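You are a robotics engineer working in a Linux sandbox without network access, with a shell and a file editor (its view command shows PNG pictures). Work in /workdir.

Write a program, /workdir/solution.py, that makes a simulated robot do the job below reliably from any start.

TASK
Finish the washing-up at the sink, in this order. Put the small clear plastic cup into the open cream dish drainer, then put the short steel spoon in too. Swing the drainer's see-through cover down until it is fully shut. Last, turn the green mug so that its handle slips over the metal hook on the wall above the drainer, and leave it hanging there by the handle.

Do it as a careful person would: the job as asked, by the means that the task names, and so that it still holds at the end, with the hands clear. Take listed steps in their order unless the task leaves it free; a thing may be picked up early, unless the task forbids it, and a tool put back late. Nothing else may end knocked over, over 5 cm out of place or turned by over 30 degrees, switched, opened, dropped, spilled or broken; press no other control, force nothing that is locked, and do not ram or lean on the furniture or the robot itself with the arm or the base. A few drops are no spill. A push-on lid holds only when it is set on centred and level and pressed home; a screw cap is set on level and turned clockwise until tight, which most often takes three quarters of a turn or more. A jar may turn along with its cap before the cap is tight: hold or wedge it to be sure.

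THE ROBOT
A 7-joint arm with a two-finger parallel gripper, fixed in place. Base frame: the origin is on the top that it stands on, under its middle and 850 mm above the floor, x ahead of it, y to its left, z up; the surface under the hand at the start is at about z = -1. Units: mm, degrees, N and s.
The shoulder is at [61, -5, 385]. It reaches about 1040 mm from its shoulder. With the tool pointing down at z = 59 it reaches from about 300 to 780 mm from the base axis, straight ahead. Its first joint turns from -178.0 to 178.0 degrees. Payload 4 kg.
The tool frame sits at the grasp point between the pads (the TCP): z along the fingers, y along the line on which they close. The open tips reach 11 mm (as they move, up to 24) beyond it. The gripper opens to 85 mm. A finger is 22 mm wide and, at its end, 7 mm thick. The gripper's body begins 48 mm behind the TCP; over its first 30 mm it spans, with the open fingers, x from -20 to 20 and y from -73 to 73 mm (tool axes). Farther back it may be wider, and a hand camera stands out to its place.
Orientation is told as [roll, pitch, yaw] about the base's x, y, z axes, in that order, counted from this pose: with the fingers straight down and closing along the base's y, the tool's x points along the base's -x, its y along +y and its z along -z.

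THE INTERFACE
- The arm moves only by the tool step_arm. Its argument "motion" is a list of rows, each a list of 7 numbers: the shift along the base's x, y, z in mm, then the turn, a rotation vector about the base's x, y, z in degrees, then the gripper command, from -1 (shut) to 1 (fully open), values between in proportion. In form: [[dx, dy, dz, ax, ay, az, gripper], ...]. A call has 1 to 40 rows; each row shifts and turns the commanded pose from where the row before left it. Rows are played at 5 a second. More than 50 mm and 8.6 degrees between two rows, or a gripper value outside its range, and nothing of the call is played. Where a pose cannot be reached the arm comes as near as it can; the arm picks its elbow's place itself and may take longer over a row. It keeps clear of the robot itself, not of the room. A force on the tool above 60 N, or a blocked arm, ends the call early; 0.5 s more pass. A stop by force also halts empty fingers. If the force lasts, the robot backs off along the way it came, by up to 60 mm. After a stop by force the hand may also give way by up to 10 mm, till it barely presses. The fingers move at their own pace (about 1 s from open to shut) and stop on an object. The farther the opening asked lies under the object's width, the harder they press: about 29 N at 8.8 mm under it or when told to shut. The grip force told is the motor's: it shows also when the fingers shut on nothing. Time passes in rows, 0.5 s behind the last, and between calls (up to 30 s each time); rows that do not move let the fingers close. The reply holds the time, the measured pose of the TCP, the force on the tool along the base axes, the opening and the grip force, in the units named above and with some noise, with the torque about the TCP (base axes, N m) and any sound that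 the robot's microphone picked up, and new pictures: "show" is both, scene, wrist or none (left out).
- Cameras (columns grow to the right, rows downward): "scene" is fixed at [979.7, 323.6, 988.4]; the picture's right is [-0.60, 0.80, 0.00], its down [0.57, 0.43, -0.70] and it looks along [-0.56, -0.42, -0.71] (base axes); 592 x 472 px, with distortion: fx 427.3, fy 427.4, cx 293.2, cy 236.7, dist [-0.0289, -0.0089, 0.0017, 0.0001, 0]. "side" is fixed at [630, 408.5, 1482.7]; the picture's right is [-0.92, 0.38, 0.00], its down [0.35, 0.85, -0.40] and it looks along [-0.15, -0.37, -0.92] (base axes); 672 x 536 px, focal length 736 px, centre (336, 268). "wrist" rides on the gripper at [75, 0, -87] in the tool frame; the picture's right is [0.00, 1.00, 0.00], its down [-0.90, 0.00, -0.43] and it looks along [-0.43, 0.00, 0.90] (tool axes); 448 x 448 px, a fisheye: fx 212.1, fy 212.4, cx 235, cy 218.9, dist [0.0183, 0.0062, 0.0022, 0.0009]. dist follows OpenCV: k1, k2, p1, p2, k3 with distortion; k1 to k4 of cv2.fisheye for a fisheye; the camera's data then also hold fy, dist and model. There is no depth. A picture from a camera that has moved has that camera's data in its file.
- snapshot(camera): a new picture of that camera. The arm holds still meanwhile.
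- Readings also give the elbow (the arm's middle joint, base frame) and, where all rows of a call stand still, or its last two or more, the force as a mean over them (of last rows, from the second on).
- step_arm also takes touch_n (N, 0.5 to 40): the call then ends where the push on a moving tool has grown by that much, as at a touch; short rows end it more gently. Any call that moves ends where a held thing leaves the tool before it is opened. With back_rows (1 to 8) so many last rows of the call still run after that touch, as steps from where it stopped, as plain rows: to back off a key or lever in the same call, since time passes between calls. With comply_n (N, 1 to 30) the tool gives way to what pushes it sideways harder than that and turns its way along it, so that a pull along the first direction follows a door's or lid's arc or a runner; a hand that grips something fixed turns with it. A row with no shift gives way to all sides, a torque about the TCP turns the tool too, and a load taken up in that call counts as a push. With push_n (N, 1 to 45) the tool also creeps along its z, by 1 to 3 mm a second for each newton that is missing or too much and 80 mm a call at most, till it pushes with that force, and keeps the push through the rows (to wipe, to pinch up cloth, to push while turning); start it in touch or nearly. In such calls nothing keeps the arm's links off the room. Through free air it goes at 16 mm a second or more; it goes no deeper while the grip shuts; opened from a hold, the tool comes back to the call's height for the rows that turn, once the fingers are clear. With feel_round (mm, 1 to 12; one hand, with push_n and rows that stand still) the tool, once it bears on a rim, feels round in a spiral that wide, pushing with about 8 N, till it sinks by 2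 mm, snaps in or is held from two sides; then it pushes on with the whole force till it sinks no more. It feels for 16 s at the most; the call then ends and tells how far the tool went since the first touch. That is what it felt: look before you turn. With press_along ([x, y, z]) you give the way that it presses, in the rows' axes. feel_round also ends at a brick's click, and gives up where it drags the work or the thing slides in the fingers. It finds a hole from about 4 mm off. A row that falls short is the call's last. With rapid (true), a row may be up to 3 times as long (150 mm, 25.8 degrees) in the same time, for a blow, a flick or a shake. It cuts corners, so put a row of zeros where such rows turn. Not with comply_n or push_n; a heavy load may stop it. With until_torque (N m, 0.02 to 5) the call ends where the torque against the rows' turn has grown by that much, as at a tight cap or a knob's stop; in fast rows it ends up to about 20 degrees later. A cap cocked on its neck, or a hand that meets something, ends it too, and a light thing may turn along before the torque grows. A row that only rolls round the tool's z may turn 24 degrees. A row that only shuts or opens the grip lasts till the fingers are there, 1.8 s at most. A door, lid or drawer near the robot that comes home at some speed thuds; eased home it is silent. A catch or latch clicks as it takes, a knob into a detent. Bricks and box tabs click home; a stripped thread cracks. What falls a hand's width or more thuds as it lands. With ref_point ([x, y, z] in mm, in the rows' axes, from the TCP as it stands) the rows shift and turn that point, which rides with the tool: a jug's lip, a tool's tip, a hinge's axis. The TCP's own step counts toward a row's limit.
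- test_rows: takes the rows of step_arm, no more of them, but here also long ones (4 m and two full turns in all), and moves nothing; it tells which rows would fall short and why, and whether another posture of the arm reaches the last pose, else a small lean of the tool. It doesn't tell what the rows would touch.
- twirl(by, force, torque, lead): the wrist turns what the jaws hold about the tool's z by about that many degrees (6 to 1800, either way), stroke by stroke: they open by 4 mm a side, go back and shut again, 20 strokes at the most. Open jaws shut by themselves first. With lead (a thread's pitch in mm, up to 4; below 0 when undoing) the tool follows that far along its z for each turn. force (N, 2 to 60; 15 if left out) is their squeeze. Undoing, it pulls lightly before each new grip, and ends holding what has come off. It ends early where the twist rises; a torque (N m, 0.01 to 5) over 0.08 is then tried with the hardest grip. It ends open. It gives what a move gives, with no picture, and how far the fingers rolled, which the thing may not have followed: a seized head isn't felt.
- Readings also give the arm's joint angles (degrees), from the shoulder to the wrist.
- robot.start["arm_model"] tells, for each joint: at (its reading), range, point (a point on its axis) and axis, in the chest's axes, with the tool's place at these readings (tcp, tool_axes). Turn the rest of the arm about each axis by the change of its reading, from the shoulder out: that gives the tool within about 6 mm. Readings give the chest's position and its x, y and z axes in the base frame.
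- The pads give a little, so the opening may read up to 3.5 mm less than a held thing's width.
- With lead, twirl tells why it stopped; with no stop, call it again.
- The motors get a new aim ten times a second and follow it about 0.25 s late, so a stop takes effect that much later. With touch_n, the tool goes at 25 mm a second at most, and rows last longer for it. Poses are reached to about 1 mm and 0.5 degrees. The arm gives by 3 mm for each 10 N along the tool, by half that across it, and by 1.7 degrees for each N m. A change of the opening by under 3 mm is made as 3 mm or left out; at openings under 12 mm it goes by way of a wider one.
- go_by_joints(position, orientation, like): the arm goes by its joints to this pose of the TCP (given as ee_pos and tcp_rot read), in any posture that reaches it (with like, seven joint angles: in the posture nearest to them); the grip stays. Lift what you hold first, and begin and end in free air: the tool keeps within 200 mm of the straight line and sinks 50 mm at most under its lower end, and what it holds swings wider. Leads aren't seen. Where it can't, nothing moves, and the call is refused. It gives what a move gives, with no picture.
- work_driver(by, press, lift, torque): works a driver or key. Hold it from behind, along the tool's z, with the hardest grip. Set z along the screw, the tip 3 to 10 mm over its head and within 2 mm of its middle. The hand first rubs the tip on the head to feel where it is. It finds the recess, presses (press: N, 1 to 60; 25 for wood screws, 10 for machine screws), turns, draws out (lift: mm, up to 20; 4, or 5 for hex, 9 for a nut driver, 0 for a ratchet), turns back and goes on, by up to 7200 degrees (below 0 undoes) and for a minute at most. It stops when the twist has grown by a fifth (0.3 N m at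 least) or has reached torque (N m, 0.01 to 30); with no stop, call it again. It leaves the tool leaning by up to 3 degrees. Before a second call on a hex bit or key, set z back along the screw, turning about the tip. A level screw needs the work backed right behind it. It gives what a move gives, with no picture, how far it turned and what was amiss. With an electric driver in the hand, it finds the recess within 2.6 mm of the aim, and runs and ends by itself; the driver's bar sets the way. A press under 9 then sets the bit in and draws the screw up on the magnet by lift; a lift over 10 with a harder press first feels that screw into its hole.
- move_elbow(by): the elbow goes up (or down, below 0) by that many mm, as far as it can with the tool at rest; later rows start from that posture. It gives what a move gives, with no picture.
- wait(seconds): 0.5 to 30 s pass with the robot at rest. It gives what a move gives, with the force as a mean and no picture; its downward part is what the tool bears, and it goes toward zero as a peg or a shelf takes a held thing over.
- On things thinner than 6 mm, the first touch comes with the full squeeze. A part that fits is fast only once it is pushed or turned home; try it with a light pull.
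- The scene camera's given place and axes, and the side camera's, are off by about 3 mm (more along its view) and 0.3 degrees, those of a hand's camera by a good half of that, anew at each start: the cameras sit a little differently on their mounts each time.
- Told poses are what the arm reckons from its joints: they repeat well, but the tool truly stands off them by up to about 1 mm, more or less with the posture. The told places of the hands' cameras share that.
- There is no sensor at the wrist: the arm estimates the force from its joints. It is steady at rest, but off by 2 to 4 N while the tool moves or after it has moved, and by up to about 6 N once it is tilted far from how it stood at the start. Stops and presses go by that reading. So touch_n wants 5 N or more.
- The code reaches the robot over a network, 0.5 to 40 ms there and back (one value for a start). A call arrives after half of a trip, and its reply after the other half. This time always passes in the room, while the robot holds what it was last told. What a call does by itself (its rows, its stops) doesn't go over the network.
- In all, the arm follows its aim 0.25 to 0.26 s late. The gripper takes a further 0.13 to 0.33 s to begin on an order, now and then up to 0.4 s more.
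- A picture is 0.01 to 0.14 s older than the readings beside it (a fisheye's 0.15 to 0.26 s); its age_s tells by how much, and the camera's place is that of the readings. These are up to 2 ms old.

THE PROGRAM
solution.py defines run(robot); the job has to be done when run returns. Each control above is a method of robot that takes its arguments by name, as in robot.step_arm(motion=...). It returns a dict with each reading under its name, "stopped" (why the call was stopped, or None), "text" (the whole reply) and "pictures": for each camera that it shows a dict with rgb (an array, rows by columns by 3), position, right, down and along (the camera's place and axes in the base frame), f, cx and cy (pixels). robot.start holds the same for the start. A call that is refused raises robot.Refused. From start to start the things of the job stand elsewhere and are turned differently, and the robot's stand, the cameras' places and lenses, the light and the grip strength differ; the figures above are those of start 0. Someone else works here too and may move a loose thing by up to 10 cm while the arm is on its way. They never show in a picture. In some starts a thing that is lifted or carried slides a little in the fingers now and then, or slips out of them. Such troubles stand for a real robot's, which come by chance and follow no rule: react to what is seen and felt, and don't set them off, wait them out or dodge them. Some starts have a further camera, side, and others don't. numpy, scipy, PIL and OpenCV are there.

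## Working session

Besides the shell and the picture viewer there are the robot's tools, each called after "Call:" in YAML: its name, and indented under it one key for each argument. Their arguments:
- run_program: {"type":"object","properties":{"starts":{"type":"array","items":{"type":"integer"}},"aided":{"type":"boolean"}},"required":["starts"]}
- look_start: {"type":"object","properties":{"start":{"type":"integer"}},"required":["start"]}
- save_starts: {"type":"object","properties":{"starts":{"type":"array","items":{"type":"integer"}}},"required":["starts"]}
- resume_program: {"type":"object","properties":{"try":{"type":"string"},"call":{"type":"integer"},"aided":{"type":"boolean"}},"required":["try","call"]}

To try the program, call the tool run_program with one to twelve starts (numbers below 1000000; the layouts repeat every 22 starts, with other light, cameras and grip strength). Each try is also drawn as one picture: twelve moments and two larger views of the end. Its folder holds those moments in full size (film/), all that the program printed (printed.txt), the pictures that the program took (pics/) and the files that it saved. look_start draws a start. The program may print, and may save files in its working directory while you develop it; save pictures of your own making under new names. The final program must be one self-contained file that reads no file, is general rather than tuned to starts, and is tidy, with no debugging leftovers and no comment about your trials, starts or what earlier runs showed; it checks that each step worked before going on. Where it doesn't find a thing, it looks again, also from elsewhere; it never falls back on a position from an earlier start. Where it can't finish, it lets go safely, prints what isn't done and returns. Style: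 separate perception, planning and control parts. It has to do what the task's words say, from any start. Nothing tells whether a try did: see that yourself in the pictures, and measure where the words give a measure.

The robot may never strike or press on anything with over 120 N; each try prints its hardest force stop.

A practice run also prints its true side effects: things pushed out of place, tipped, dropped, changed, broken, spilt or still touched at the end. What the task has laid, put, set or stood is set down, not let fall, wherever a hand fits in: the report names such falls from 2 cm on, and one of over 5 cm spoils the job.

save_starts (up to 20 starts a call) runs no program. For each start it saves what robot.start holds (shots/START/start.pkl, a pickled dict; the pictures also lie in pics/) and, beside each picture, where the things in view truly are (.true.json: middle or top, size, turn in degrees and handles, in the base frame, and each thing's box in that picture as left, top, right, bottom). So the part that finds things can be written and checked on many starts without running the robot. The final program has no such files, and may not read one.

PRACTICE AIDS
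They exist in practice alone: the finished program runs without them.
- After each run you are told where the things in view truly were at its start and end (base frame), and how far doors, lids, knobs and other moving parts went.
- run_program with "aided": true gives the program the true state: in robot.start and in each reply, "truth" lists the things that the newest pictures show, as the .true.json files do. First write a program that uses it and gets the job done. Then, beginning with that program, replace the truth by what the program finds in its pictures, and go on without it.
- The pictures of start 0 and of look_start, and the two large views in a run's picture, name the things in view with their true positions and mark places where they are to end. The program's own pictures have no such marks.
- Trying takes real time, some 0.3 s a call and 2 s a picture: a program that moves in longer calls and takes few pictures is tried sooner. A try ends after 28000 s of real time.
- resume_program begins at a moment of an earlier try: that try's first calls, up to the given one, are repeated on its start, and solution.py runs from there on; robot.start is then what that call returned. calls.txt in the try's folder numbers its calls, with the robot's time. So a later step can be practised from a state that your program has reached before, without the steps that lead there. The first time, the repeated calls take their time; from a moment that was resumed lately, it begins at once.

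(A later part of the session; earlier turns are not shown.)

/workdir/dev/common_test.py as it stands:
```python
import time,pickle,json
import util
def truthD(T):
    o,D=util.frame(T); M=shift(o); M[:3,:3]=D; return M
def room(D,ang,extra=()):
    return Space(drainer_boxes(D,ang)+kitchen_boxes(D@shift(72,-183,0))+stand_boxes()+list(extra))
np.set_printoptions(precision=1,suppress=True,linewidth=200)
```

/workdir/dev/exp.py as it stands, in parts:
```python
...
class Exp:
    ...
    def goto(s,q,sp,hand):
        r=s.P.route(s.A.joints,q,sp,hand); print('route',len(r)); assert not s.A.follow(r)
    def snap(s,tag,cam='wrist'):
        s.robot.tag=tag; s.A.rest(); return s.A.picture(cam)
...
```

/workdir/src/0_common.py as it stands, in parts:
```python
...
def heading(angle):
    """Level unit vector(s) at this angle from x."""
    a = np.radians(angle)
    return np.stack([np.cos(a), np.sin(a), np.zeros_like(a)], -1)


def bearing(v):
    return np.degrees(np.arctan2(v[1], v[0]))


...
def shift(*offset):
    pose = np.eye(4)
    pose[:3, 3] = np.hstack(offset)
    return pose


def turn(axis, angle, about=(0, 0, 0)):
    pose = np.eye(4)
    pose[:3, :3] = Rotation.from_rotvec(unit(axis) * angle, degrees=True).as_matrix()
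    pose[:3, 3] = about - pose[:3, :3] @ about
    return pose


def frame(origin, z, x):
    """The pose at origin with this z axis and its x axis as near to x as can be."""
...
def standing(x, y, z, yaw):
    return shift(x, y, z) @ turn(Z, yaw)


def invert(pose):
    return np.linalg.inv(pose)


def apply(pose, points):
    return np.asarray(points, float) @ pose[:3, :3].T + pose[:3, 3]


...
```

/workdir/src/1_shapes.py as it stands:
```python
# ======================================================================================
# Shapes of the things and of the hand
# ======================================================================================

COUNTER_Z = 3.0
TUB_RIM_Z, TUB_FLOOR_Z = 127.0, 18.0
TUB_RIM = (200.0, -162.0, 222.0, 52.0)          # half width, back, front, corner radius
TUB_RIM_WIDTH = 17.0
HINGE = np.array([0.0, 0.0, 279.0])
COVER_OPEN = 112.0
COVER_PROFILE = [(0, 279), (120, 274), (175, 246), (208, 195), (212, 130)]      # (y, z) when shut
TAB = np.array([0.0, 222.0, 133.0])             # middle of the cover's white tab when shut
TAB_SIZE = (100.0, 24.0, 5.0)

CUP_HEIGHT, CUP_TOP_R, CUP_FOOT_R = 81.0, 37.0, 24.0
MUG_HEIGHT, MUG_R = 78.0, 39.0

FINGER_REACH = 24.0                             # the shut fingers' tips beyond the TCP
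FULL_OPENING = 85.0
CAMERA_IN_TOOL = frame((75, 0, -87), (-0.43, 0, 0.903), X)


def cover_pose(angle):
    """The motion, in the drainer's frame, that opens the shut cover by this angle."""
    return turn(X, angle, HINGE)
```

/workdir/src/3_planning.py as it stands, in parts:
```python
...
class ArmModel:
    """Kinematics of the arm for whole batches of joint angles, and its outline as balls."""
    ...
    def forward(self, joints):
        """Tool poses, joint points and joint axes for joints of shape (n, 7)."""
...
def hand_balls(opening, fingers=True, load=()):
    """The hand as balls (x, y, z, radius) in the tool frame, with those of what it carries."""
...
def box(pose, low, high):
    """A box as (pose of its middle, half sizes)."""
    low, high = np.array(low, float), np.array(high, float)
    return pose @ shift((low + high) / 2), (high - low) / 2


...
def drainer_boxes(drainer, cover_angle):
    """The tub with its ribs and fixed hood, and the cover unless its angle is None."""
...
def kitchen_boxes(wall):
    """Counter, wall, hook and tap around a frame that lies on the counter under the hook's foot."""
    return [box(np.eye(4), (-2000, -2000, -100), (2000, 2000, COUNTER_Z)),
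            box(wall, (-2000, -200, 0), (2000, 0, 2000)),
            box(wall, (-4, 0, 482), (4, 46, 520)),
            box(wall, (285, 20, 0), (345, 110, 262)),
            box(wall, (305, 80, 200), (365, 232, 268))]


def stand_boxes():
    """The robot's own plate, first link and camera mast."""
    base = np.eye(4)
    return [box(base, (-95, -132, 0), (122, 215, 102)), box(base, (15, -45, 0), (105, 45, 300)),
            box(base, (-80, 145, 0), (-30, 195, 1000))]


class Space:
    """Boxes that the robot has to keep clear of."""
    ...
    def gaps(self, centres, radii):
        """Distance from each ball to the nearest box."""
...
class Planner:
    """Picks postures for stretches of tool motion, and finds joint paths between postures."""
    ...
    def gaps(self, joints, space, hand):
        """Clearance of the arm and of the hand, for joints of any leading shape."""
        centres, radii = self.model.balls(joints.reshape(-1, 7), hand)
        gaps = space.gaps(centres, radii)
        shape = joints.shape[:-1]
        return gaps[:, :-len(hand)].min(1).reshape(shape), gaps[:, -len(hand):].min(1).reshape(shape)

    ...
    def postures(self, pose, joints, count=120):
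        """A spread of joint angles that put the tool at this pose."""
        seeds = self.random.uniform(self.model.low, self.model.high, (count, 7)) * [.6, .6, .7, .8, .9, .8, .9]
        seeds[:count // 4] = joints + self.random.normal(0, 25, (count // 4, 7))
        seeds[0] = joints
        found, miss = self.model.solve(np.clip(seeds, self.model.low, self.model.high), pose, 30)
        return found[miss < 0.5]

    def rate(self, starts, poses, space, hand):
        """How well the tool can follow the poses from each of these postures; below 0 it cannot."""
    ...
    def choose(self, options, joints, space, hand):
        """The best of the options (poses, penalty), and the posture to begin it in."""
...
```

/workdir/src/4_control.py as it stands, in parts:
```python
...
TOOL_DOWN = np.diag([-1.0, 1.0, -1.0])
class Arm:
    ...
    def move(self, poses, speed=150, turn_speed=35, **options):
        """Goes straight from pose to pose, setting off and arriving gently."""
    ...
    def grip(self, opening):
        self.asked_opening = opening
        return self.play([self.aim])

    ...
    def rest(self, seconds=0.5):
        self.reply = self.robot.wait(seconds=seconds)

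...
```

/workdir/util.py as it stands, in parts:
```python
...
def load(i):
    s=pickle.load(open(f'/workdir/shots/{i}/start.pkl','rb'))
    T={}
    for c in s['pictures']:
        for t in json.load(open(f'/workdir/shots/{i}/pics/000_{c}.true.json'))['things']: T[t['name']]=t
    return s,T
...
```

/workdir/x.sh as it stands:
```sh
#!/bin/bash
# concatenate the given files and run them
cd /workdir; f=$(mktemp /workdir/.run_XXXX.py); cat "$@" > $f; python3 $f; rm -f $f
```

View /workdir/start0/pics/000_scene.png

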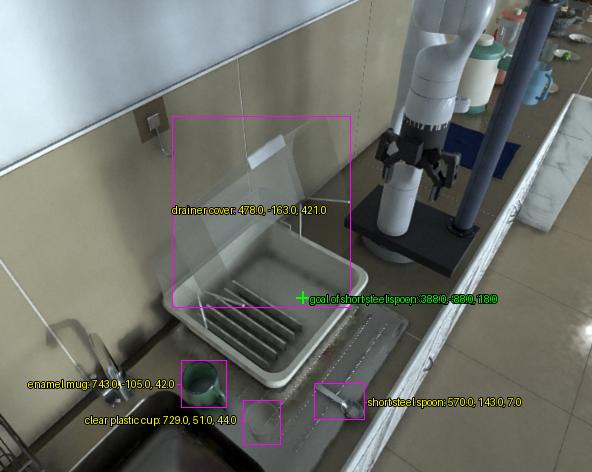

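View /workdir/start0/pics/000_side.png

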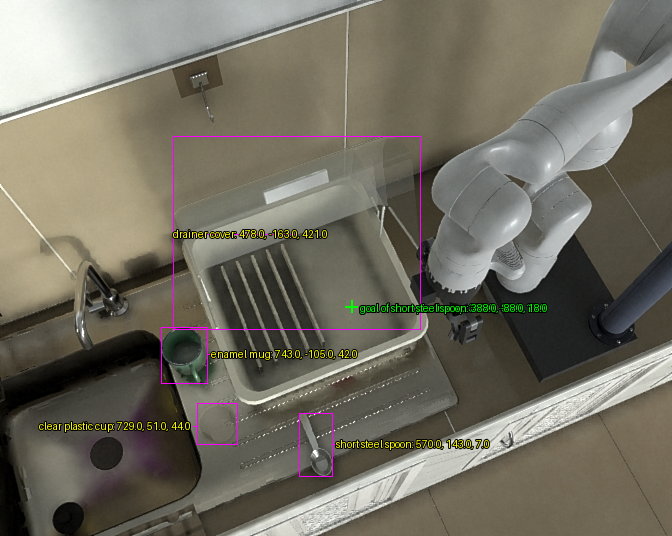

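```bash
cd /workdir; cat all.txt | head -40; cat shots/2/pics/000_side.true.json | head -80; ls runs; cat dev/model.py | head -c 600
```

```text
0 [346.5, 119.3, 489.2] [0.0, 0.0, 0.0] [10.9, -0.2, -11.3, 91.5, 0.0, 88.8, 157.8] [-0.1, -0.1, 384.9] ['scene', 'wrist', 'side']
     scene [979.7 323.6 988.4] [-0.564  -0.423  -0.7093] 427.3 (472, 592, 3)
     side [ 630.   408.5 1482.7] [-0.154  -0.3719 -0.9154] 736.3 (536, 672, 3)
     clear plastic cup {'centre': [729.0, 51.0, 44.0], 'size': [76.0, 74.0, 81.0], 'yaw': -93.0, 'tilt': 0, 'foot_top_z': [3.0, 84.0]}
     dish drainer {'top': [388.0, -88.0, 18.0], 'size': [180.0, 130.0], 'yaw': -90.0}
     short steel spoon {'centre': [570.0, 143.0, 7.0], 'size': [40.0, 127.0, 11.0], 'yaw': 0.0, 'tilt': 4, 'foot_top_z': [-3.0, 17.0]}
     drainer cover {'centre': [478.0, -163.0, 421.0], 'handles': [[478.0, -118.0, 545.0]], 'axis': [1.0, 0.0, 0.0], 'pivot': [478.0, -168.0, 279.0], 'now': 112.0, 'shut_open': [0.0, 112.0]}
     enamel mug {'centre': [743.0, -105.0, 42.0], 'size': [111.0, 80.0, 78.0], 'yaw': 95.0, 'tilt': 0, 'foot_top_z': [3.0, 81.0]}
     drainer wall hook {'top': [550.0, -318.0, 486.0], 'size': [8.0, 28.0], 'yaw': -180.0}
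1 [496.3, 29.2, 489.8] [0.0, -0.1, 0.0] [-31.1, 26.5, -60.1, 69.5, 22.9, 95.9, 156.3] [-0.0, 0.0, 384.8] ['scene', 'wrist', 'side']
     scene [604.5 888.6 920.7] [-0.248  -0.7199 -0.6483] 423.5 (472, 592, 3)
     side [ 162.4  398.8 1181.7] [ 0.2391 -0.2625 -0.9348] 566.2 (536, 672, 3)
     clear plastic cup {'centre': [524.0, 459.0, 44.0], 'size': [76.0, 74.0, 81.0], 'yaw': 65.0, 'tilt': 0, 'foot_top_z': [3.0, 84.0]}
     dish drainer {'top': [337.0, 141.0, 18.0], 'size': [180.0, 130.0], 'yaw': -45.0}
     short steel spoon {'centre': [302.0, 434.0, 7.0], 'size': [40.0, 127.0, 11.0], 'yaw': 45.0, 'tilt': 4, 'foot_top_z': [-3.0, 17.0]}
     drainer cover {'centre': [453.0, 152.0, 421.0], 'handles': [[421.0, 184.0, 545.0]], 'axis': [0.71, 0.71, 0.0], 'pivot': [457.0, 148.0, 279.0], 'now': 112.0, 'shut_open': [0.0, 112.0]}
     enamel mug {'centre': [598.0, 364.0, 42.0], 'size': [111.0, 80.0, 78.0], 'yaw': -45.0, 'tilt': 0, 'foot_top_z': [3.0, 81.0]}
     drainer wall hook {'top': [614.0, 93.0, 486.0], 'size': [8.0, 28.0], 'yaw': -135.0}
2 [497.8, -2.9, 488.9] [0.1, 0.0, 0.0] [-37.0, 28.5, -65.3, 69.4, 25.8, 97.0, 158.1] [-0.1, 0.0, 384.7] ['scene', 'wrist', 'side']
     scene [773.8 779.4 920.2] [-0.3861 -0.6616 -0.6428] 442.6 (472, 592, 3)
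     side [ 369.9  322.9 1215.5] [-0.0112 -0.1795 -0.9837] 645.1 (536, 672, 3)
     clear plastic cup {'centre': [409.0, 448.0, 44.0], 'size': [76.0, 74.0, 81.0], 'yaw': 48.0, 'tilt': 0, 'foot_top_z': [3.0, 84.0]}
     dish drainer {'top': [372.0, 106.0, 18.0], 'size': [180.0, 130.0], 'yaw': -45.0}
     short steel spoon {'centre': [337.0, 398.0, 7.0], 'size': [40.0, 127.0, 11.0], 'yaw': 45.0, 'tilt': 4, 'foot_top_z': [-3.0, 17.0]}
     drainer cover {'centre': [488.0, 117.0, 421.0], 'handles': [[457.0, 148.0, 545.0]], 'axis': [0.71, 0.71, 0.0], 'pivot': [492.0, 113.0, 279.0], 'now': 112.0, 'shut_open': [0.0, 112.0]}
     enamel mug {'centre': [633.0, 329.0, 42.0], 'size': [111.0, 80.0, 78.0], 'yaw': -45.0, 'tilt': 0, 'foot_top_z': [3.0, 81.0]}
     drainer wall hook {'top': [649.0, 58.0, 486.0], 'size': [8.0, 28.0], 'yaw': -135.0}
     covered dish drainer {'centre': [471.0, 134.0, 140.0], 'size': [368.0, 378.0, 273.0], 'yaw': -45.0, 'tilt': 0, 'foot_top_z': [3.0, 276.0]}
3 [355.9, 95.2, 489.3] [0.0, 0.0, 0.0] [-53.5, 23.5, -101.1, 90.2, 23.1, 94.2, 133.2] [0.1, -0.0, 384.8] ['scene', 'wrist', 'side']
     scene [ 798.4  335.6 1055.5] [-0.3536 -0.5083 -0.7852] 439.1 (472, 592, 3)
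     side [ 580.7 -205.4 1222.6] [-0.1706  0.1345 -0.9761] 510.7 (536, 672, 3)
     clear plastic cup {'centre': [684.0, 61.0, 44.0], 'size': [76.0, 74.0, 81.0], 'yaw': 20.0, 'tilt': 0, 'foot_top_z': [3.0, 84.0]}
     dish drainer {'top': [388.0, -138.0, 18.0], 'size': [180.0, 130.0], 'yaw': -90.0}
     short steel spoon {'centre': [570.0, 93.0, 7.0], 'size': [40.0, 127.0, 11.0], 'yaw': 0.0, 'tilt': 4, 'foot_top_z': [-3.0, 17.0]}
     drainer cover {'centre': [478.0, -213.0, 421.0], 'handles': [[478.0, -168.0, 545.0]], 'axis': [1.0, 0.0, 0.0], 'pivot': [478.0, -218.0, 279.0], 'now': 112.0, 'shut_open': [0.0, 112.0]}
     enamel mug {'centre': [762.0, -197.0, 42.0], 'size': [111.0, 80.0, 78.0], 'yaw': -87.0, 'tilt': 0, 'foot_top_z': [3.0, 81.0]}
     drainer wall hook {'top': [550.0, -368.0, 486.0], 'size': [8.0, 28.0], 'yaw': -180.0}
4 [494.4, 47.3, 489.0] [0.0, 0.0, 0.0] [-8.5, 18.5, -21.9, 70.4, 6.8, 92.4, 167.9] [0.1, -0.1, 384.7] ['scene', 'wrist', 'side']
     scene [761.8 902.  818.9] [-0.3919 -0.7339 -0.5548] 404.6 (472, 592, 3)
     side [ 131.3  406.2 1173. ] [ 0.2913 -0.2635 -0.9196] 549.3 (536, 672, 3)
{"time_s": 0.0, "things": [{"name": "clear plastic cup", "centre": [409.0, 448.0, 44.0], "size": [76.0, 74.0, 81.0], "yaw": 48.0, "tilt": 0, "foot_top_z": [3.0, 84.0], "box": [293, 441, 337, 487]}, {"name": "dish drainer", "top": [372.0, 106.0, 18.0], "size": [180.0, 130.0], "yaw": -45.0}, {"name": "short steel spoon", "centre": [337.0, 398.0, 7.0], "size": [40.0, 127.0, 11.0], "yaw": 45.0, "tilt": 4, "foot_top_z": [-3.0, 17.0], "box": [326, 402, 385, 457]}, {"name": "drainer cover", "centre": [488.0, 117.0, 421.0], "handles": [[457.0, 148.0, 545.0]], "moves": "turns", "axis": [0.71, 0.71, 0.0], "pivot": [492.0, 113.0, 279.0], "now": 112.0, "shut_open": [0.0, 112.0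], "box": [100, 99, 397, 409]}, {"name": "enamel mug", "centre": [633.0, 329.0, 42.0], "size": [111.0, 80.0, 78.0], "yaw": -45.0, "tilt": 0, "foot_top_z": [3.0, 81.0], "box": [161, 379, 217, 431]}, {"name": "drainer wall hook", "top": [649.0, 58.0, 486.0], "size": [8.0, 28.0], "yaw": -135.0}, {"name": "covered dish drainer", "centre": [471.0, 134.0, 140.0], "size": [368.0, 378.0, 273.0], "yaw": -45.0, "tilt": 0, "foot_top_z": [3.0, 276.0], "box": [94, 111, 420, 437]}]}003_start0
004_start0
005_start1
006_start2
007_start2
MODEL= {'at': [-37.04, 28.49, -65.25, 69.41, 25.83, 96.96, 158.11], 'range': [[-175.0, 175.0], [-126.0, 126.0], [-175.0, 175.0], [2.0, 145.0], [-175.0, 175.0], [-117.0, 117.0], [-175.0, 175.0]], 'point': [[60.0, 0.0, -128.3], [56.8, -4.3, 0.0], [133.0, -69.8, 184.9], [210.7, -125.1, 372.6], [400.2, -42.8, 400.8], [497.7, -3.4, 413.8], [497.7, -3.1, 246.3]], 'axis': [[0.0, 0.0, 1.0], [0.6024, 0.7982, 0.0], [-0.3808, 0.2874, -0.8789], [-0.3849, 0.815, 0.4333], [-0.921, -0.37, -0.1222], [-0.3729, 0.9279, 0.0009], [-0.0005, -0.0012, 1.0]], 'slides': [False, False, False, False, False, False, False
```

```bash
cd /workdir; cat > dev/t4.py <<'EOF'
def rim_grip(radius,height,lean,side):
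    return frame((radius,0,height),-(np.cos(np.radians(lean))*Z+np.sin(np.radians(lean))*X),side*Y)
for i in range(22):
    s,T=util.load(i); D=truthD(T); Di=invert(D)
    m=T['enamel mug']; c=np.array(m['centre'])-15.5*heading(m['yaw']); c[2]=3
    Mg=standing(*c,m['yaw']); M=Di@Mg
    cup=apply(Di,T['clear plastic cup']['centre'])
    print(i,'base',Di[:2,3].round(),round(bearing(Di[:3,0])),'mug',M[:2,3].round(),round(bearing(M[:3,0])),'r',round(np.hypot(*c[:2])),'cup',cup[:2].round(), m['size'])
s,T=util.load(2); D=truthD(T); Wl=D@shift(72,-175,0)
model=ArmModel(s); P=Planner(model)
sp=Space(drainer_boxes(D,0)+kitchen_boxes(Wl)+stand_boxes())
Mg=standing(*(np.array([633,329,3.])-15.5*heading(-45)),-45)
G=turn(Z,180)@rim_grip(37,72,0,-1)
pick=Mg@G; h=hand_balls(36)
print((invert(D)@pick))
for b,g in zip(h,sp.gaps(apply(pick,h[:,:3]),h[:,3])): print(b,g,apply(invert(D)@pick,b[:3]))
EOF
./x.sh src/0_common.py src/1_shapes.py src/3_planning.py dev/common_test.py dev/t4.py
```

```text
0 base [-478.  168.] 0 mug [266.  48.] 95 r 754 cup [251. 219.] [111.0, 80.0, 78.0]
1 base [-428.  218.] -45 mug [252.  69.] -90 r 697 cup [267. 173.] [111.0, 80.0, 78.0]
2 base [-428.  268.] -45 mug [252.  69.] -90 r 709 cup [178. 296.] [111.0, 80.0, 78.0]
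3 base [-478.  218.] 0 mug [283.  36.] -87 r 783 cup [206. 279.] [111.0, 80.0, 78.0]
4 base [-428.  218.] -45 mug [264. 126.] -103 r 698 cup [239. 307.] [111.0, 80.0, 78.0]
5 base [-428.  168.] -45 mug [252.  68.] -90 r 687 cup [233. 298.] [111.0, 80.0, 78.0]
6 base [-478.  168.] -45 mug [252.  69.] -90 r 737 cup [242. 286.] [111.0, 80.0, 78.0]
7 base [-478.  269.] -45 mug [281. 103.] -164 r 777 cup [189. 295.] [111.0, 80.0, 78.0]
8 base [-428.  218.] -45 mug [263.  70.] -66 r 707 cup [180. 303.] [111.0, 80.0, 78.0]
9 base [-428.  218.] -45 mug [260. 104.] -80 r 698 cup [201. 320.] [111.0, 80.0, 78.0]
10 base [-428.  218.] -45 mug [260.  86.] -101 r 701 cup [190. 293.] [111.0, 80.0, 78.0]
11 base [-478.  168.] -45 mug [267. 111.] 81 r 747 cup [226. 325.] [111.0, 80.0, 78.0]
12 base [-428.  268.] -45 mug [252.  69.] -90 r 709 cup [282. 257.] [111.0, 80.0, 78.0]
13 base [-428.  168.] -45 mug [264. 104.] -101 r 695 cup [200. 295.] [111.0, 80.0, 78.0]
14 base [-428.  168.] -45 mug [252.  68.] -90 r 687 cup [223. 281.] [111.0, 80.0, 78.0]
15 base [-428.  268.] -45 mug [284.  54.] 95 r 743 cup [229. 281.] [111.0, 80.0, 78.0]
16 base [-428.  218.] -45 mug [284.  45.] 85 r 732 cup [252. 192.] [111.0, 80.0, 78.0]
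17 base [-428.  268.] -45 mug [261.  56.] -92 r 721 cup [230. 306.] [111.0, 80.0, 78.0]
18 base [-428.  218.] -45 mug [269.  59.] 113 r 715 cup [178. 294.] [111.0, 80.0, 78.0]
19 base [-428.  268.] -45 mug [252.  69.] -90 r 709 cup [225. 297.] [111.0, 80.0, 78.0]
20 base [-428.  218.] -45 mug [252.  69.] -90 r 697 cup [270. 231.] [111.0, 80.0, 78.0]
21 base [-478.  218.] -45 mug [284.  47.] -104 r 781 cup [258. 228.] [111.0, 80.0, 78.0]
[[  1.   -0.    0.  252.4]
 [ -0.   -1.    0.  105.5]
 [  0.    0.   -1.   75. ]
 [  0.    0.    0.    1. ]]
[   0.    0. -135.   40.] 20.43707275390625 [252.4 105.5 210. ]
[   0.    0. -105.   40.] 20.43707275390625 [252.4 105.5 180. ]
[ -40.    0. -100.   25.] -4.5628662109375 [212.4 105.5 175. ]
[ 82.   0. -98.  21.] 48.971771240234375 [334.4 105.5 173. ]
[  55.    0. -115.   14.] 71.40758514404297 [307.4 105.5 190. ]
[  58.    0. -155.   22.] 60.37763214111328 [310.4 105.5 230. ]
[  0.   0. -66.  22.] 29.84494400024414 [252.4 105.5 141. ]
[  58.  -30. -155.   22.] 80.94682312011719 [310.4 135.5 230. ]
[  0. -46. -70.  22.] 30.9140625 [252.4 151.5 145. ]
[  0.  -31.  -38.1  20. ] 30.4371337890625 [252.4 136.5 113.1]
[  0.  -21.   13.7  11. ] 47.33190155029297 [252.4 126.5  61.3]
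[  0.  -21.   -6.3  11. ] 48.55473709106445 [252.4 126.5  81.3]
[  58.   30. -155.   22.] 47.094825744628906 [310.4  75.5 230. ]
[  0.  46. -70.  22.] 30.9140625 [252.4  59.5 145. ]
[  0.   31.  -38.1  20. ] 30.43707275390625 [252.4  74.5 113.1]
[ 0.  21.  13.7 11. ] 47.33190155029297 [252.4  84.5  61.3]
[ 0.  21.  -6.3 11. ] 48.55473709106445 [252.4  84.5  81.3]
```

```bash
cd /workdir; sed -i 's/box(wall, (285, 20, 0), (345, 110, 262))/box(wall, (285, 12, 0), (345, 102, 262))/; s/box(wall, (305, 80, 200), (365, 232, 268))/box(wall, (305, 72, 200), (365, 224, 268))/' src/3_planning.py; cat > dev/t5.py <<'EOF'
def rim_grip(radius,height,lean,side,tilt=0):
    return turn(X,tilt,(radius,0,height-8))@frame((radius,0,height),-(np.cos(np.radians(lean))*Z+np.sin(np.radians(lean))*X),side*Y)
def hang_pose(hook,at,bar,swing,pitch,skew):
    R=turn(Z,-skew)@turn(Y,pitch)@turn(X,-swing)@frame((0,0,0),-X,-Y)
    return hook@shift(at)@R@shift(-np.array(bar,float))
def hang(Wl,skew,pitch):
    bar=(67,0,45)
    path=[hang_pose(Wl,(0,70,535),bar,0,pitch,skew),hang_pose(Wl,(0,27,535),bar,0,pitch,skew),hang_pose(Wl,(0,27,497),bar,0,pitch,skew)]
    return path+[hang_pose(Wl,(0,25,495),bar,s,pitch,skew) for s in (20,40,60)]
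for i in (0,1,3,7,11,15,16,18,21):
    s,T=util.load(i); D=truthD(T); Di=invert(D); Wl=D@shift(72,-175,0)
    m=T['enamel mug']; c=np.array(m['centre'])-15.5*heading(m['yaw']); c[2]=3
    Mg=standing(*c,m['yaw']); M=Di@Mg
    print(i,'base',Di[:2,3].round(),round(bearing(Di[:3,0])),'mug',M[:2,3].round(),round(bearing(M[:3,0])),'r',round(np.hypot(*c[:2])))
    model=ArmModel(s); P=Planner(model); q0=np.array(s['joint angles'])
    sp=Space(drainer_boxes(D,0)+kitchen_boxes(Wl)+stand_boxes())
    for side in (1,-1):
      for phi in range(60,301,20):
        row=[]
        for tilt in (-30,-20,-10,0,10,20,30):
            G=turn(Z,phi)@rim_grip(37,72,0,side,tilt); pick=Mg@G; h=hand_balls(30)
            poses=[pick@shift(0,0,-50),pick,shift(0,0,60)@pick]
            g=min(sp.gaps(apply(p,h[:,:3]),h[:,3]).min() for p in poses)
            if g<0: row.append('   .   '); continue
            st=P.postures(poses[0],q0,40); r=P.rate(st,poses,sp,h).max() if len(st) else -99
            if r<0: row.append('   r   '); continue
            best=-1
            for skew in (20,):
                path=[p@G for p in hang(Wl,skew,15)]; path.append(path[-1]@shift(0,0,-60)); h=hand_balls(20,False)
                st=P.postures(path[0],q0,40)
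                if len(st): best=max(best,P.rate(st,path,sp,h).max())
            row.append(f'{r:3.0f}/{best:3.0f}')
        if any('/' in r for r in row): print('  ',side,f'{phi:3d}',' '.join(row))
EOF
time ./x.sh src/0_common.py src/1_shapes.py src/3_planning.py dev/common_test.py dev/t5.py
```

```text
0 base [-478.  168.] 0 mug [266.  48.] 95 r 754
   1 160    .       .       .    177/ -1    .       .       .   
   1 180    .       .       .    197/ -1    .       .       .   
   1 200    .       .       .       .    171/ -1    .       .   
   1 220    r       r       .    173/ -1 223/ -1 166/ -1    .   
   1 240    .       .       r       r    216/ -1 223/ -1    r   
   1 280 228/ -1 230/ -1 230/ -1    r       r       r       .   
   1 300    .       .    198/ -1 220/ -1    r       r       .   
   -1 220    r       r       r    204/ -1    .       .       .   
   -1 240    .       .       r       r    224/ -1 195/ -1    .   
   -1 280 230/ -1 230/ -1 223/ -1 177/172    .       .       .   
   -1 300    r    211/ -1 229/ -1 181/ -1    .       .       .   
1 base [-428.  218.] -45 mug [252.  69.] -90 r 697
   1  60    r       r    230/ -1 230/209 218/229 177/211    .   
   1  80 230/ -1 230/ -1 230/ -1 230/205 230/228 225/222    r   
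   1 100 217/ -1 225/ -1 230/ -1 230/ -1 230/222    r       r   
   1 120    .       .       .    221/ -1 224/218    r       r   
   1 140    .       .       .       .    211/211    r       .   
   -1  60    r       r    230/ -1 221/209    .       .       .   
   -1  80 230/ -1 230/ -1 230/ -1 230/ -0 230/199 225/ -1    r   
   -1 100 217/ -1 225/ -1 230/ -1 230/ -1 230/211    r       .   
   -1 120    .    178/ -1 218/ -1 221/ -1    .       .       .   
   -1 140    .       .    177/ -1 224/ -1    .       .       .   
   -1 160    .       .       .    204/ -1    .       .       .   
   -1 180    .       .       .       .    220/ -1    r       r   
   -1 200    .       .       .       .    194/ -1    r       r   
3 base [-478.  218.] 0 mug [283.  36.] -87 r 783
   1 100 230/ -1 221/ -1    r       .       .       .       .   
   1 120    .    198/ -1 230/ -1    r       .       .       .   
   1 160    .       .       .    174/205    .       .       .   
   1 240    .       .       .       .       .    174/ -1    r   
   -1 100 230/ -1 204/ -1    r       .       .       .       .   
   -1 120 194/ -1 225/ -1    .       .       .       .       .   
   -1 140    .    180/ -1 192/ -1    .       .       .       .   
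   -1 160    .       .    181/204    .       .       .       .   
   -1 180    .       .       .    212/207    .       .       .   
   -1 200    .       .       .    217/208    r       r       r   
   -1 220    .       .       .    191/211    r       r       r   
   -1 240    .       .       .       .       .    174/ -1    r   
7 base [-478.  269.] -45 mug [281. 103.] -164 r 777
   1  60    .       .       .    177/229    .       .       .   
   1  80    .       .       .       r    164/230    .       .   
   1 100    r       r       r       r    219/230    .       .   
   1 120    r       r       r       r       r    202/230    r   
   1 180 230/ -1 217/183    r       r       r       r       .   
   1 200    .    198/ -1 226/ -1    r       r       .       .   
   -1 180 230/ -1 217/216    r       r       .       .       .   
   -1 200 214/ -1 229/172 221/226    .       .       .       .   
   -1 220    .    173/ -1 230/225    r       .       .       .   
   -1 240    .       .    190/213    r       r       r       r   
   -1 260    .       .       .    224/219    r       r       r   
   -1 280    .       .       .    208/192    r       r       r   
   -1 300    .       .       .    181/ -1    r       r       r   
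11 base [-478.  168.] -45 mug [267. 111.] 81 r 747
   1 180    .       .       .    189/ -1    .       .       .   
   1 200    .       .       .    226/ -1    .       .       .   
   1 220    r       r       r    215/ -1 195/ -1    .       .   
   1 240    r       r       r       r    230/ -1 190/ -1    r   
   1 260    r       r       r       r    214/ -1 230/ -1 213/ -1
   1 300 227/ -1 230/ -1 222/ -1    r       r       r       r   
   -1 220    r       r       r    179/ -1    .       .       .   
   -1 260    r       r       r       r    215/ -1 228/ -1 192/ -1
   -1 300 227/ -1 230/ -1 223/ -1    r       .       .       .   
15 base [-428.  268.] -45 mug [284.  54.] 95 r 743
   1  60    .       .       .       .       .       .    195/ -1
   1 120    .       .    195/ -1    .       .       .       .   
   1 140    .       .       .    207/205    .       .       .   
   1 160    .       .       .    194/ -0    .       .       .   
   1 180    .       .       .       .    172/ -0    .       .   
   1 220    .       .       .       .    196/ -1 205/ -1    r   
   1 240    .       .       .       .       .    203/ -1    r   
   1 260 209/ -1 191/ -1    .       .       .       .       .   
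   1 280 230/ -1 230/ -1 229/ -1 168/185    .       .       .   
   1 300    .    193/ -1 230/ -1 205/ -1    .       .       .   
   -1  60    .       .       .       .       .       .    195/ -1
   -1 200    .       .       .    213/205    .       .       .   
   -1 220    .       .       .    188/208 209/ -1    .       .   
   -1 240    .       .       .       .    179/ -1 199/ -1    r   
   -1 260 208/ -1 191/ -1    .       .       .       .       .   
   -1 280 230/ -1 220/ -1    .       .       .       .       .   
   -1 300 202/ -1 223/ -1 201/ -1    .       .       .       .   
16 base [-428.  218.] -45 mug [284.  45.] 85 r 732
   1  60    .       .       .       .       .    209/212    r   
   1 140    .       .    202/ -1 188/ -1    .       .       .   
   1 160    .       .       .    213/ -1    .       .       .   
   1 200    .       .       .       .    179/ -1    .       .   
   1 220    .       .       .       .    190/ -1 174/ -1    .   
   1 240    .       .       .       .       .    219/ -1    r   
   1 280 230/ -1 211/ -1    .       .       .       .       .   
   1 300 202/ -1 230/ -1 230/ -1 198/ -1    .       .       .   
   -1  60    .       .       .       .    198/189 209/ -1    r   
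   -1 140    .       r    188/ -1    .       .       .       .   
   -1 200    .       .       .    194/ -1    .       .       .   
   -1 220    .       .       .    211/ -1    .       .       .   
   -1 240    .       .       .    180/ -1 213/ -1 191/ -1    .   
   -1 280 230/ -1 200/ -1    .       .       .       .       .   
   -1 300 223/ -1 229/ -1    .       .       .       .       .   
18 base [-428.  218.] -45 mug [269.  59.] 113 r 715
   1 120    .       .    210/ -1    .       .       .       .   
   1 140    .       .       .    182/ -1    .       .       .   
   1 160    .       .       .    195/ -1    .       .       .   
   1 180    .       .       .       .    172/ -1    .       .   
   1 200    r       r       .       .    222/ -1 165/ -1    .   
   1 220    .       r    175/ -1 210/ -1 217/ -1 223/ -1    r   
   1 240 230/ -1 216/ -1 199/ -1 190/ -1 197/ -1 199/ -1    r   
   1 260 230/ -1 230/ -1 230/ -1 220/ -1 164/ -1    .       .   
   1 280    .       .    209/ -1 230/171    r       r       .   
   1 300    .       .       .    216/ -1    r       .       .   
   -1 200    r       r       r    225/ -1    .       .       .   
   -1 220    .       r    174/205 210/ -1 227/ -1 192/ -1    .   
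   -1 240 230/ -1 216/ -1 199/196 190/ -1 197/ -1 200/ -1    r   
   -1 260 230/ -1 230/ -1 218/196 199/ -1    .       .       .   
   -1 280 173/ -1 217/ -1 230/ -1    .       .       .       .   
   -1 300    .       r    209/ -1    .       .       .       .   
21 base [-478.  218.] -45 mug [284.  47.] -104 r 781
   1  60    .       .       .       .       r    205/215    r   
   1 120 230/ -1 209/ -1    r       r       .       .       .   
   1 140    .    188/ -1 222/ -1    r       .       .       .   
   -1 120 230/ -1 192/ -1    .       .       .       .       .   
   -1 140 191/ -1 220/ -1 189/ -1    .       .       .       .   
   -1 160    .    170/ -1    .       .       .       .       .   
   -1 180    .       .    192/ -0    .       .       .       .   
   -1 200    .       .       .    208/ -1    .       .       .   
   -1 220    .       .       .    217/ -1    r       r       r   
   -1 240    .       .       .    188/206    r       r       r   
real	0m16.527s
user	0m16.573s
sys	0m0.099s
```

```bash
cd /workdir; cat > dev/e5.py <<'EOF'
def rim_grip(radius,height,lean,side,tilt=0):
    return turn(X,tilt,(radius,0,height-8))@frame((radius,0,height),-(np.cos(np.radians(lean))*Z+np.sin(np.radians(lean))*X),side*Y)
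def hang_pose(hook,at,bar,swing,pitch,skew):
    R=turn(Z,-skew)@turn(Y,pitch)@turn(X,-swing)@frame((0,0,0),-X,-Y)
    return hook@shift(at)@R@shift(-np.array(bar,float))
MUGB=[(0,0,22,44),(0,0,56,44),(60,0,30,14),(60,0,58,14)]
def carried(G,balls): 
    b=np.array(balls,float); b[:,:3]=apply(invert(G),b[:,:3]); return b.tolist()
def job(E):
    A,P,robot=E.A,E.P,E.robot; goto,snap,truth=E.goto,E.snap,E.truth
    D=standing(492.5,112.5,0,45); Wl=D@shift(72,-175,0)
    def room(extra=()): return Space(drainer_boxes(D,0)+kitchen_boxes(Wl)+stand_boxes()+list(extra))
    Mg=standing(*(np.array([633,329,3.])-15.5*heading(-45)),-45)
    sp=room([box(Mg,(-40,-40,0),(72,40,80))])
    G=turn(Z,90)@rim_grip(37,72,0,1,5); print(G)
    pick=Mg@G
    k,q=P.choose([([pick@shift(0,0,-70),pick,shift(0,0,120)@pick],0)],A.joints,room(),hand_balls(36)); print(q)
    A.grip(36); goto(q,sp,hand_balls(36)); snap('mughover'); A.move([pick],80); snap('mugat'); A.grip(0); snap('muggrip')
    assert not A.move([shift(0,0,120)@pick],100); snap('muglift')
    bar=(67,0,48); opts=[]; meta=[]
    for skew,pitch in ((20,25),(25,30),(30,30)):
        path=[hang_pose(Wl,(0,70,540),bar,0,pitch,skew),hang_pose(Wl,(0,27,535),bar,0,pitch,skew),hang_pose(Wl,(0,27,497),bar,0,pitch,skew)]
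        path+=[hang_pose(Wl,(0,25,495),bar,s,pitch,skew) for s in (10,20,30,40,50,60)]
        path=[p@G for p in path]; path.append(path[-1]@shift(0,0,-70)); opts.append((path,abs(skew-20))); meta.append(skew)
    k,q=P.choose(opts,A.joints,room(),hand_balls(20,False)); print(meta[k],q); w=opts[k][0]
    goto(q,room(),hand_balls(6,load=carried(G,MUGB))); snap('prehang')
    A.move([w[1]],40); snap('above'); snap('above','scene'); snap('above','side')
    A.move([w[2]],20,touch_n=6); snap('in'); snap('in','scene'); snap('in','side')
    A.move(w[3:-1],40,15,touch_n=8); snap('swung'); snap('swung','scene'); A.grip(28); snap('open'); A.move([A.aim@shift(0,0,-70)],40); snap('left'); A.rest(3); snap('left'); snap('left','scene'); snap('left','side')
EOF
cat src/0_common.py src/1_shapes.py src/3_planning.py src/4_control.py dev/spy.py dev/exp.py dev/model.py dev/e5.py > solution.py
```

```text
(no output)
```

Call:
resume_program:
  try: "006_start2"
  call: 65
  aided: true

```text
start 2: the program crashed; ended at 119 s after 19 calls; force stops 0; side effects: mug is still touched; picture: runs/008_start2/film.png
truly, at the start (base frame, mm): clear plastic cup middle [409.0, 448.0, 44.0], turned 48.0 degrees; dish drainer top [372.0, 106.0, 18.0], turned -45.0 degrees; short steel spoon middle [337.0, 398.0, 7.0], turned 45.0 degrees; drainer cover middle [488.0, 117.0, 421.0], turned to 112.0 degrees (shut 0.0, open 112.0); enamel mug middle [633.0, 329.0, 42.0], turned -45.0 degrees; drainer wall hook top [649.0, 58.0, 486.0], turned -135.0 degrees; covered dish drainer middle [471.0, 134.0, 140.0], turned -45.0 degrees
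truly, at the end (base frame, mm): clear plastic cup middle [385.0, 72.0, 58.0], turned 19.0 degrees; dish drainer top [373.0, 105.0, 18.0], turned -45.0 degrees; short steel spoon middle [337.0, 398.0, 7.0], turned 45.0 degrees; drainer cover middle [401.0, 204.0, 221.0], turned to -0.0 degrees (shut 0.0, open 112.0); enamel mug middle [728.0, 309.0, 737.0], turned -87.0 degrees; drainer wall hook top [649.0, 58.0, 486.0], turned -135.0 degrees
truly, parts that move: drainer cover turns from 0 (shut) to 112 (open) degrees: 112 at the start, -0 to 112 on the way, -0 at the end; kitchen tap lever turns from 0 (shut) to 80 (open) degrees: 0 at the start, 0 to 0 on the way, 0 at the end
6.4 [648.7, 365.6, 75.5] F [0.4, 1.0, 2.0] w 7.6 37.1 q [26, 76, -16, 36, 12, 71, 101]  ['mean force: [0.06, 0.87, 1.49]']
# 11 wait 0 t 107.4 [648.7, 365.6, 75.5] F [0.7, 1.6, 2.3] w 7.6 37.0 q [26, 76, -16, 36, 12, 71, 101]  ['mean force: [0.58, 1.19, 2.14]']
# 12 snap wrist muggrip -> 2
# 13 step_ 8 t 109.6 [648.4, 365.8, 195.0] F [-0.3, 0.7, -1.8] w 7.6 37.2 q [26, 68, -17, 31, 11, 83, 101]  
# 14 wait 0 t 110.6 [648.7, 365.6, 195.0] F [-0.2, 0.7, -1.2] w 7.6 37.3 q [26, 68, -17, 31, 11, 83, 101]  ['mean force: [-0.34, 0.71, -1.16]']
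# 15 snap wrist muglift -> 3
20 [  8.5  -2.8   7.5 109.5 111.8 -28.5 -13.1]
route 3
# 16 go_by 0 t 113.8 [676.4, 389.1, 434.8] F [0.0, 0.9, 0.5] w 7.6 36.3 q [23, 49, -33, 35, 27, 78, 65] ('like err', np.float64(2.0)) 
# 17 go_by 0 t 116.3 [618.0, 395.8, 698.0] F [1.0, 3.2, -1.5] w 7.6 36.7 q [20, 29, -50, 41, 45, 72, 29] ('like err', np.float64(2.6)) 
# 18 go_by 0 t 118.7 [703.1, 309.3, 780.1] F [2.5, 4.5, 0.3] w 7.6 37.1 q [16, 19, -32, 64, 68, 39, 14] ('like err', np.float64(0.3)) 
# 19 go_by_joints REFUSED it found no way there; nothing moved
Traceback (most recent call last):
  File "solution.py", line 528, in run
    try: job(Exp(robot))
         ~~~^^^^^^^^^^^^
  File "solution.py", line 574, in job
    goto(q,room(),hand_balls(6,load=carried(G,MUGB))); snap('prehang')
    ~~~~^^^^^^^^^^^^^^^^^^^^^^^^^^^^^^^^^^^^^^^^^^^^^
  File "solution.py", line 536, in goto
    r=s.P.route(s.A.joints,q,sp,hand); print('route',len(r)); assert not s.A.follow(r)
                                                                         ~~~~~~~~~~^^^
  File "solution.py", line 477, in follow
    self.reply = self.robot.go_by_joints(position=pose[:3, 3].tolist(), orientation=angles.tolist(),
                 ~~~~~~~~~~~~~~~~~~~~~~~^^^^^^^^^^^^^^^^^^^^^^^^^^^^^^^^^^^^^^^^^^^^^^^^^^^^^^^^^^^^
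  File "solution.py", line 502, in g
    try: r=f(**kw)
           ~^^^^^^
Refused: it found no way there; nothing moved
```

```bash
cd /workdir; tail -22 runs/008_start2/calls.txt | cut -c1-330
```

```text
62 84.7 s wait
63 84.8 s snapshot
64 84.8 s snapshot
65 86.5 s step_arm
66 88.1 s step_arm
67 91.9 s go_by_joints
68 95.6 s go_by_joints
69 100.6 s go_by_joints
70 101.6 s wait
71 101.7 s snapshot
72 103.6 s step_arm
73 104.6 s wait
74 104.7 s snapshot
75 106.4 s step_arm
76 107.4 s wait
77 107.5 s snapshot
78 109.6 s step_arm
79 110.6 s wait
80 110.7 s snapshot
81 113.8 s go_by_joints
82 116.3 s go_by_joints
83 118.7 s go_by_joints
```

```bash
cd /workdir; cat > dev/e6.py <<'EOF'
def job(E):
    A,P,robot=E.A,E.P,E.robot
    q0=A.joints; q1=np.array([8.5,-2.8,7.5,109.5,111.8,-28.5,-13.1]); print(q0)
    def go(j,like=True):
        pose=A.model.forward(j[None])[0][0]
        ang=Rotation.from_matrix(pose[:3,:3]@TOOL_DOWN).as_euler("xyz",degrees=True)
        try: robot.go_by_joints(position=pose[:3,3].tolist(),orientation=ang.tolist(),like=j.tolist()); return True
        except robot.Refused: print(j,pose[:3,3],ang); return False
    for f in (0.5,0.45,0.55,0.25,0.4,0.5,0.6,0.75,1.0):
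        print(f); go(q0+f*(q1-q0))
EOF
cat src/0_common.py src/1_shapes.py src/3_planning.py src/4_control.py dev/spy.py dev/exp.py dev/model.py dev/e6.py > solution.py
```

```text
(no output)
```

Call:
resume_program:
  try: "008_start2"
  call: 83
  aided: true

```text
start 2: the program ran to its end; ended at 131 s after 9 calls; force stops 0; side effects: mug is still touched; picture: runs/009_start2/film.png
truly, at the start (base frame, mm): clear plastic cup middle [409.0, 448.0, 44.0], turned 48.0 degrees; dish drainer top [372.0, 106.0, 18.0], turned -45.0 degrees; short steel spoon middle [337.0, 398.0, 7.0], turned 45.0 degrees; drainer cover middle [488.0, 117.0, 421.0], turned to 112.0 degrees (shut 0.0, open 112.0); enamel mug middle [633.0, 329.0, 42.0], turned -45.0 degrees; drainer wall hook top [649.0, 58.0, 486.0], turned -135.0 degrees; covered dish drainer middle [471.0, 134.0, 140.0], turned -45.0 degrees
truly, at the end (base frame, mm): clear plastic cup middle [385.0, 72.0, 58.0], turned 19.0 degrees; dish drainer top [373.0, 105.0, 18.0], turned -45.0 degrees; short steel spoon middle [337.0, 398.0, 7.0], turned 45.0 degrees; drainer cover middle [401.0, 204.0, 221.0], turned to -0.0 degrees (shut 0.0, open 112.0); enamel mug middle [605.0, 139.0, 538.0], turned -66.0 degrees; drainer wall hook top [649.0, 58.0, 486.0], turned -135.0 degrees
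truly, parts that move: drainer cover turns from 0 (shut) to 112 (open) degrees: 112 at the start, -0 to 112 on the way, -0 at the end; kitchen tap lever turns from 0 (shut) to 80 (open) degrees: 0 at the start, 0 to 0 on the way, 0 at the end
[ 15.5  18.7 -32.1  63.9  68.4  39.1  14.1]
0.5
# 1 go_by_joints REFUSED it found no way there; nothing moved
[ 12.    7.9 -12.3  86.7  90.1   5.3   0.5] [691.4 241.7 752.2] [ 85.4   0.7 -71.1]
0.45
# 2 go_by 0 t 121.5 [695.6, 249.1, 762.3] F [3.0, 3.5, 0.2] w 7.6 36.6 q [13, 9, -13, 85, 89, 9, 1] ('like err', np.float64(1.1)) 
0.55
# 3 go_by 0 t 122.7 [686.0, 233.1, 739.9] F [4.3, 5.2, -1.0] w 7.6 36.5 q [10, 7, -12, 89, 93, 2, -1] ('like err', np.float64(1.3)) 
0.25
# 4 go_by 0 t 124.4 [706.5, 277.2, 787.2] F [2.9, 3.1, -1.1] w 7.6 36.6 q [15, 13, -21, 75, 79, 22, 7] ('like err', np.float64(1.6)) 
0.4
# 5 go_by 0 t 125.7 [699.4, 256.7, 771.4] F [2.4, 5.2, 0.6] w 7.6 37.3 q [12, 10, -17, 82, 89, 12, 0] ('like err', np.float64(2.8)) 
0.5
# 6 go_by 0 t 126.7 [691.8, 241.7, 752.4] F [3.7, 3.5, -0.2] w 7.6 36.6 q [9, 8, -16, 87, 94, 6, -2] ('like err', np.float64(3.5)) 
0.6
# 7 go_by 0 t 127.9 [679.6, 225.1, 727.3] F [2.1, 2.8, 0.3] w 7.6 37.0 q [6, 6, -14, 91, 94, 0, -1] ('like err', np.float64(5.9)) 
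0.75
# 8 go_by 0 t 129.2 [654.0, 196.3, 678.7] F [0.9, 2.3, 1.8] w 7.6 37.0 q [2, 3, -11, 98, 100, -11, -5] ('like err', np.float64(8.4)) 
1.0
# 9 go_by 0 t 130.8 [584.7, 145.2, 584.2] F [2.3, 2.5, 0.6] w 7.6 37.2 q [8, -3, 7, 110, 111, -28, -12] ('like err', np.float64(0.7))
```

```bash
cd /workdir; tail -2 runs/009_start2/calls.txt; python3 - <<'EOF'
s=open('dev/e5.py').read()
a=s.index("    k,q=P.choose([([pick@"); b=s.index("    bar=(67")
s=s[:a]+"    A.asked_opening=0\n"+s[b:]
a=s.index("    k,q=P.choose(opts"); b=s.index("snap('prehang')")
s=s[:a]+"    w=opts[0][0]; A.move([w[0]]); "+s[b:]
open('dev/e7.py','w').write(s)
EOF
cat src/0_common.py src/1_shapes.py src/3_planning.py src/4_control.py dev/spy.py dev/exp.py dev/model.py dev/e7.py > solution.py
```

```text
90 129.2 s go_by_joints
91 130.8 s go_by_joints
```

Call:
resume_program:
  try: "009_start2"
  call: 91
  aided: true

```text
start 2: the program ran to its end; ended at 164 s after 35 calls; force stops 0; side effects: none; picture: runs/010_start2/film.png
truly, at the start (base frame, mm): clear plastic cup middle [409.0, 448.0, 44.0], turned 48.0 degrees; dish drainer top [372.0, 106.0, 18.0], turned -45.0 degrees; short steel spoon middle [337.0, 398.0, 7.0], turned 45.0 degrees; drainer cover middle [488.0, 117.0, 421.0], turned to 112.0 degrees (shut 0.0, open 112.0); enamel mug middle [633.0, 329.0, 42.0], turned -45.0 degrees; drainer wall hook top [649.0, 58.0, 486.0], turned -135.0 degrees; covered dish drainer middle [471.0, 134.0, 140.0], turned -45.0 degrees
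truly, at the end (base frame, mm): clear plastic cup middle [385.0, 72.0, 58.0], turned 19.0 degrees; dish drainer top [373.0, 105.0, 18.0], turned -45.0 degrees; short steel spoon middle [337.0, 398.0, 7.0], turned 45.0 degrees; drainer cover middle [401.0, 204.0, 221.0], turned to -0.0 degrees (shut 0.0, open 112.0); enamel mug middle [640.0, 61.0, 440.0], turned 20.0 degrees; drainer wall hook top [649.0, 58.0, 486.0], turned -135.0 degrees
truly, parts that move: drainer cover turns from 0 (shut) to 112 (open) degrees: 112 at the start, -0 to 112 on the way, -0 at the end
q [5, 2, 10, 106, 108, -34, -8]  ['mean force: [1.0, 2.86, -2.32]']
# 8 snap scene above -> 2
# 9 wait 0 t 138.0 [614.9, 117.2, 578.9] F [1.2, 2.6, -2.4] w 7.6 36.7 q [5, 2, 10, 106, 108, -34, -8]  ['mean force: [0.99, 2.81, -2.32]']
# 10 snap side above -> 3
# 11 step_ 10 t 140.5 [615.3, 117.2, 541.1] F [2.0, 3.2, 0.4] w 7.6 36.5 q [4, 4, 9, 111, 97, -33, 5]  
# 12 wait 0 t 141.6 [615.2, 116.8, 541.6] F [1.5, 3.2, 0.3] w 7.6 37.4 q [4, 4, 9, 111, 98, -33, 5]  ['mean force: [1.69, 3.23, 0.42]']
# 13 snap wrist in -> 4
# 14 wait 0 t 142.6 [615.2, 116.8, 541.5] F [1.7, 3.3, 0.6] w 7.6 37.1 q [4, 4, 9, 111, 98, -33, 5]  ['mean force: [1.68, 3.24, 0.44]']
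# 15 snap scene in -> 5
# 16 wait 0 t 143.7 [615.2, 116.9, 541.5] F [1.5, 3.2, 0.5] w 7.6 36.5 q [4, 4, 9, 111, 98, -33, 5]  ['mean force: [1.71, 3.22, 0.46]']
# 17 snap side in -> 6
# 18 step_ 24 t 149.1 [588.3, 100.9, 470.0] F [2.2, 2.9, 0.2] w 7.6 36.4 q [3, 5, 9, 121, 86, -30, 80]  
# 19 wait 0 t 150.1 [588.2, 101.0, 470.2] F [2.2, 2.7, 0.1] w 7.6 36.3 q [3, 5, 9, 121, 86, -30, 80]  ['mean force: [2.28, 2.66, 0.04]']
# 20 snap wrist swung -> 7
# 21 wait 0 t 151.2 [588.2, 101.0, 470.2] F [2.5, 2.8, 0.1] w 7.6 36.9 q [3, 5, 9, 121, 86, -30, 80]  ['mean force: [2.27, 2.68, 0.04]']
# 22 snap scene swung -> 8
# 23 step_ 1 t 152.5 [588.3, 100.9, 470.3] F [2.2, 2.6, 1.7] w 27.9 0.1 q [3, 5, 9, 121, 86, -30, 80]  ['mean force: [2.18, 2.58, 0.91]']
# 24 wait 0 t 153.6 [588.3, 100.9, 470.2] F [2.3, 2.3, 1.7] w 27.9 0.2 q [3, 5, 9, 121, 86, -30, 80]  ['mean force: [2.23, 2.39, 1.75]']
# 25 snap wrist open -> 9
# 26 step_ 11 t 156.3 [534.0, 71.1, 504.9] F [2.9, 3.5, -0.1] w 27.6 0.0 q [-1, -5, 12, 123, 102, -35, 67]  
# 27 wait 0 t 157.3 [534.1, 71.5, 504.6] F [2.8, 3.5, -0.2] w 27.6 0.1 q [-1, -5, 12, 123, 102, -35, 67]  ['mean force: [2.71, 3.42, -0.1]']
# 28 snap wrist left -> 10
# 29 wait 0 t 160.9 [534.1, 71.6, 504.7] F [2.8, 3.4, -0.2] w 27.6 0.1 q [-1, -5, 12, 123, 102, -35, 67]  ['mean force: [2.7, 3.43, -0.08]']
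# 30 wait 0 t 161.9 [534.1, 71.6, 504.7] F [2.7, 3.4, -0.3] w 27.6 0.1 q [-1, -5, 12, 123, 102, -35, 67]  ['mean force: [2.73, 3.42, -0.08]']
# 31 snap wrist left -> 11
# 32 wait 0 t 163.0 [534.1, 71.6, 504.7] F [2.7, 3.5, -0.2] w 27.6 0.1 q [-1, -5, 12, 123, 102, -35, 67]  ['mean force: [2.73, 3.44, -0.08]']
# 33 snap scene left -> 12
# 34 wait 0 t 164.1 [534.1, 71.5, 504.7] F [2.7, 3.6, -0.2] w 27.6 0.0 q [-1, -5, 12, 123, 102, -35, 67]  ['mean force: [2.72, 3.42, -0.1]']
# 35 snap side left -> 13
```

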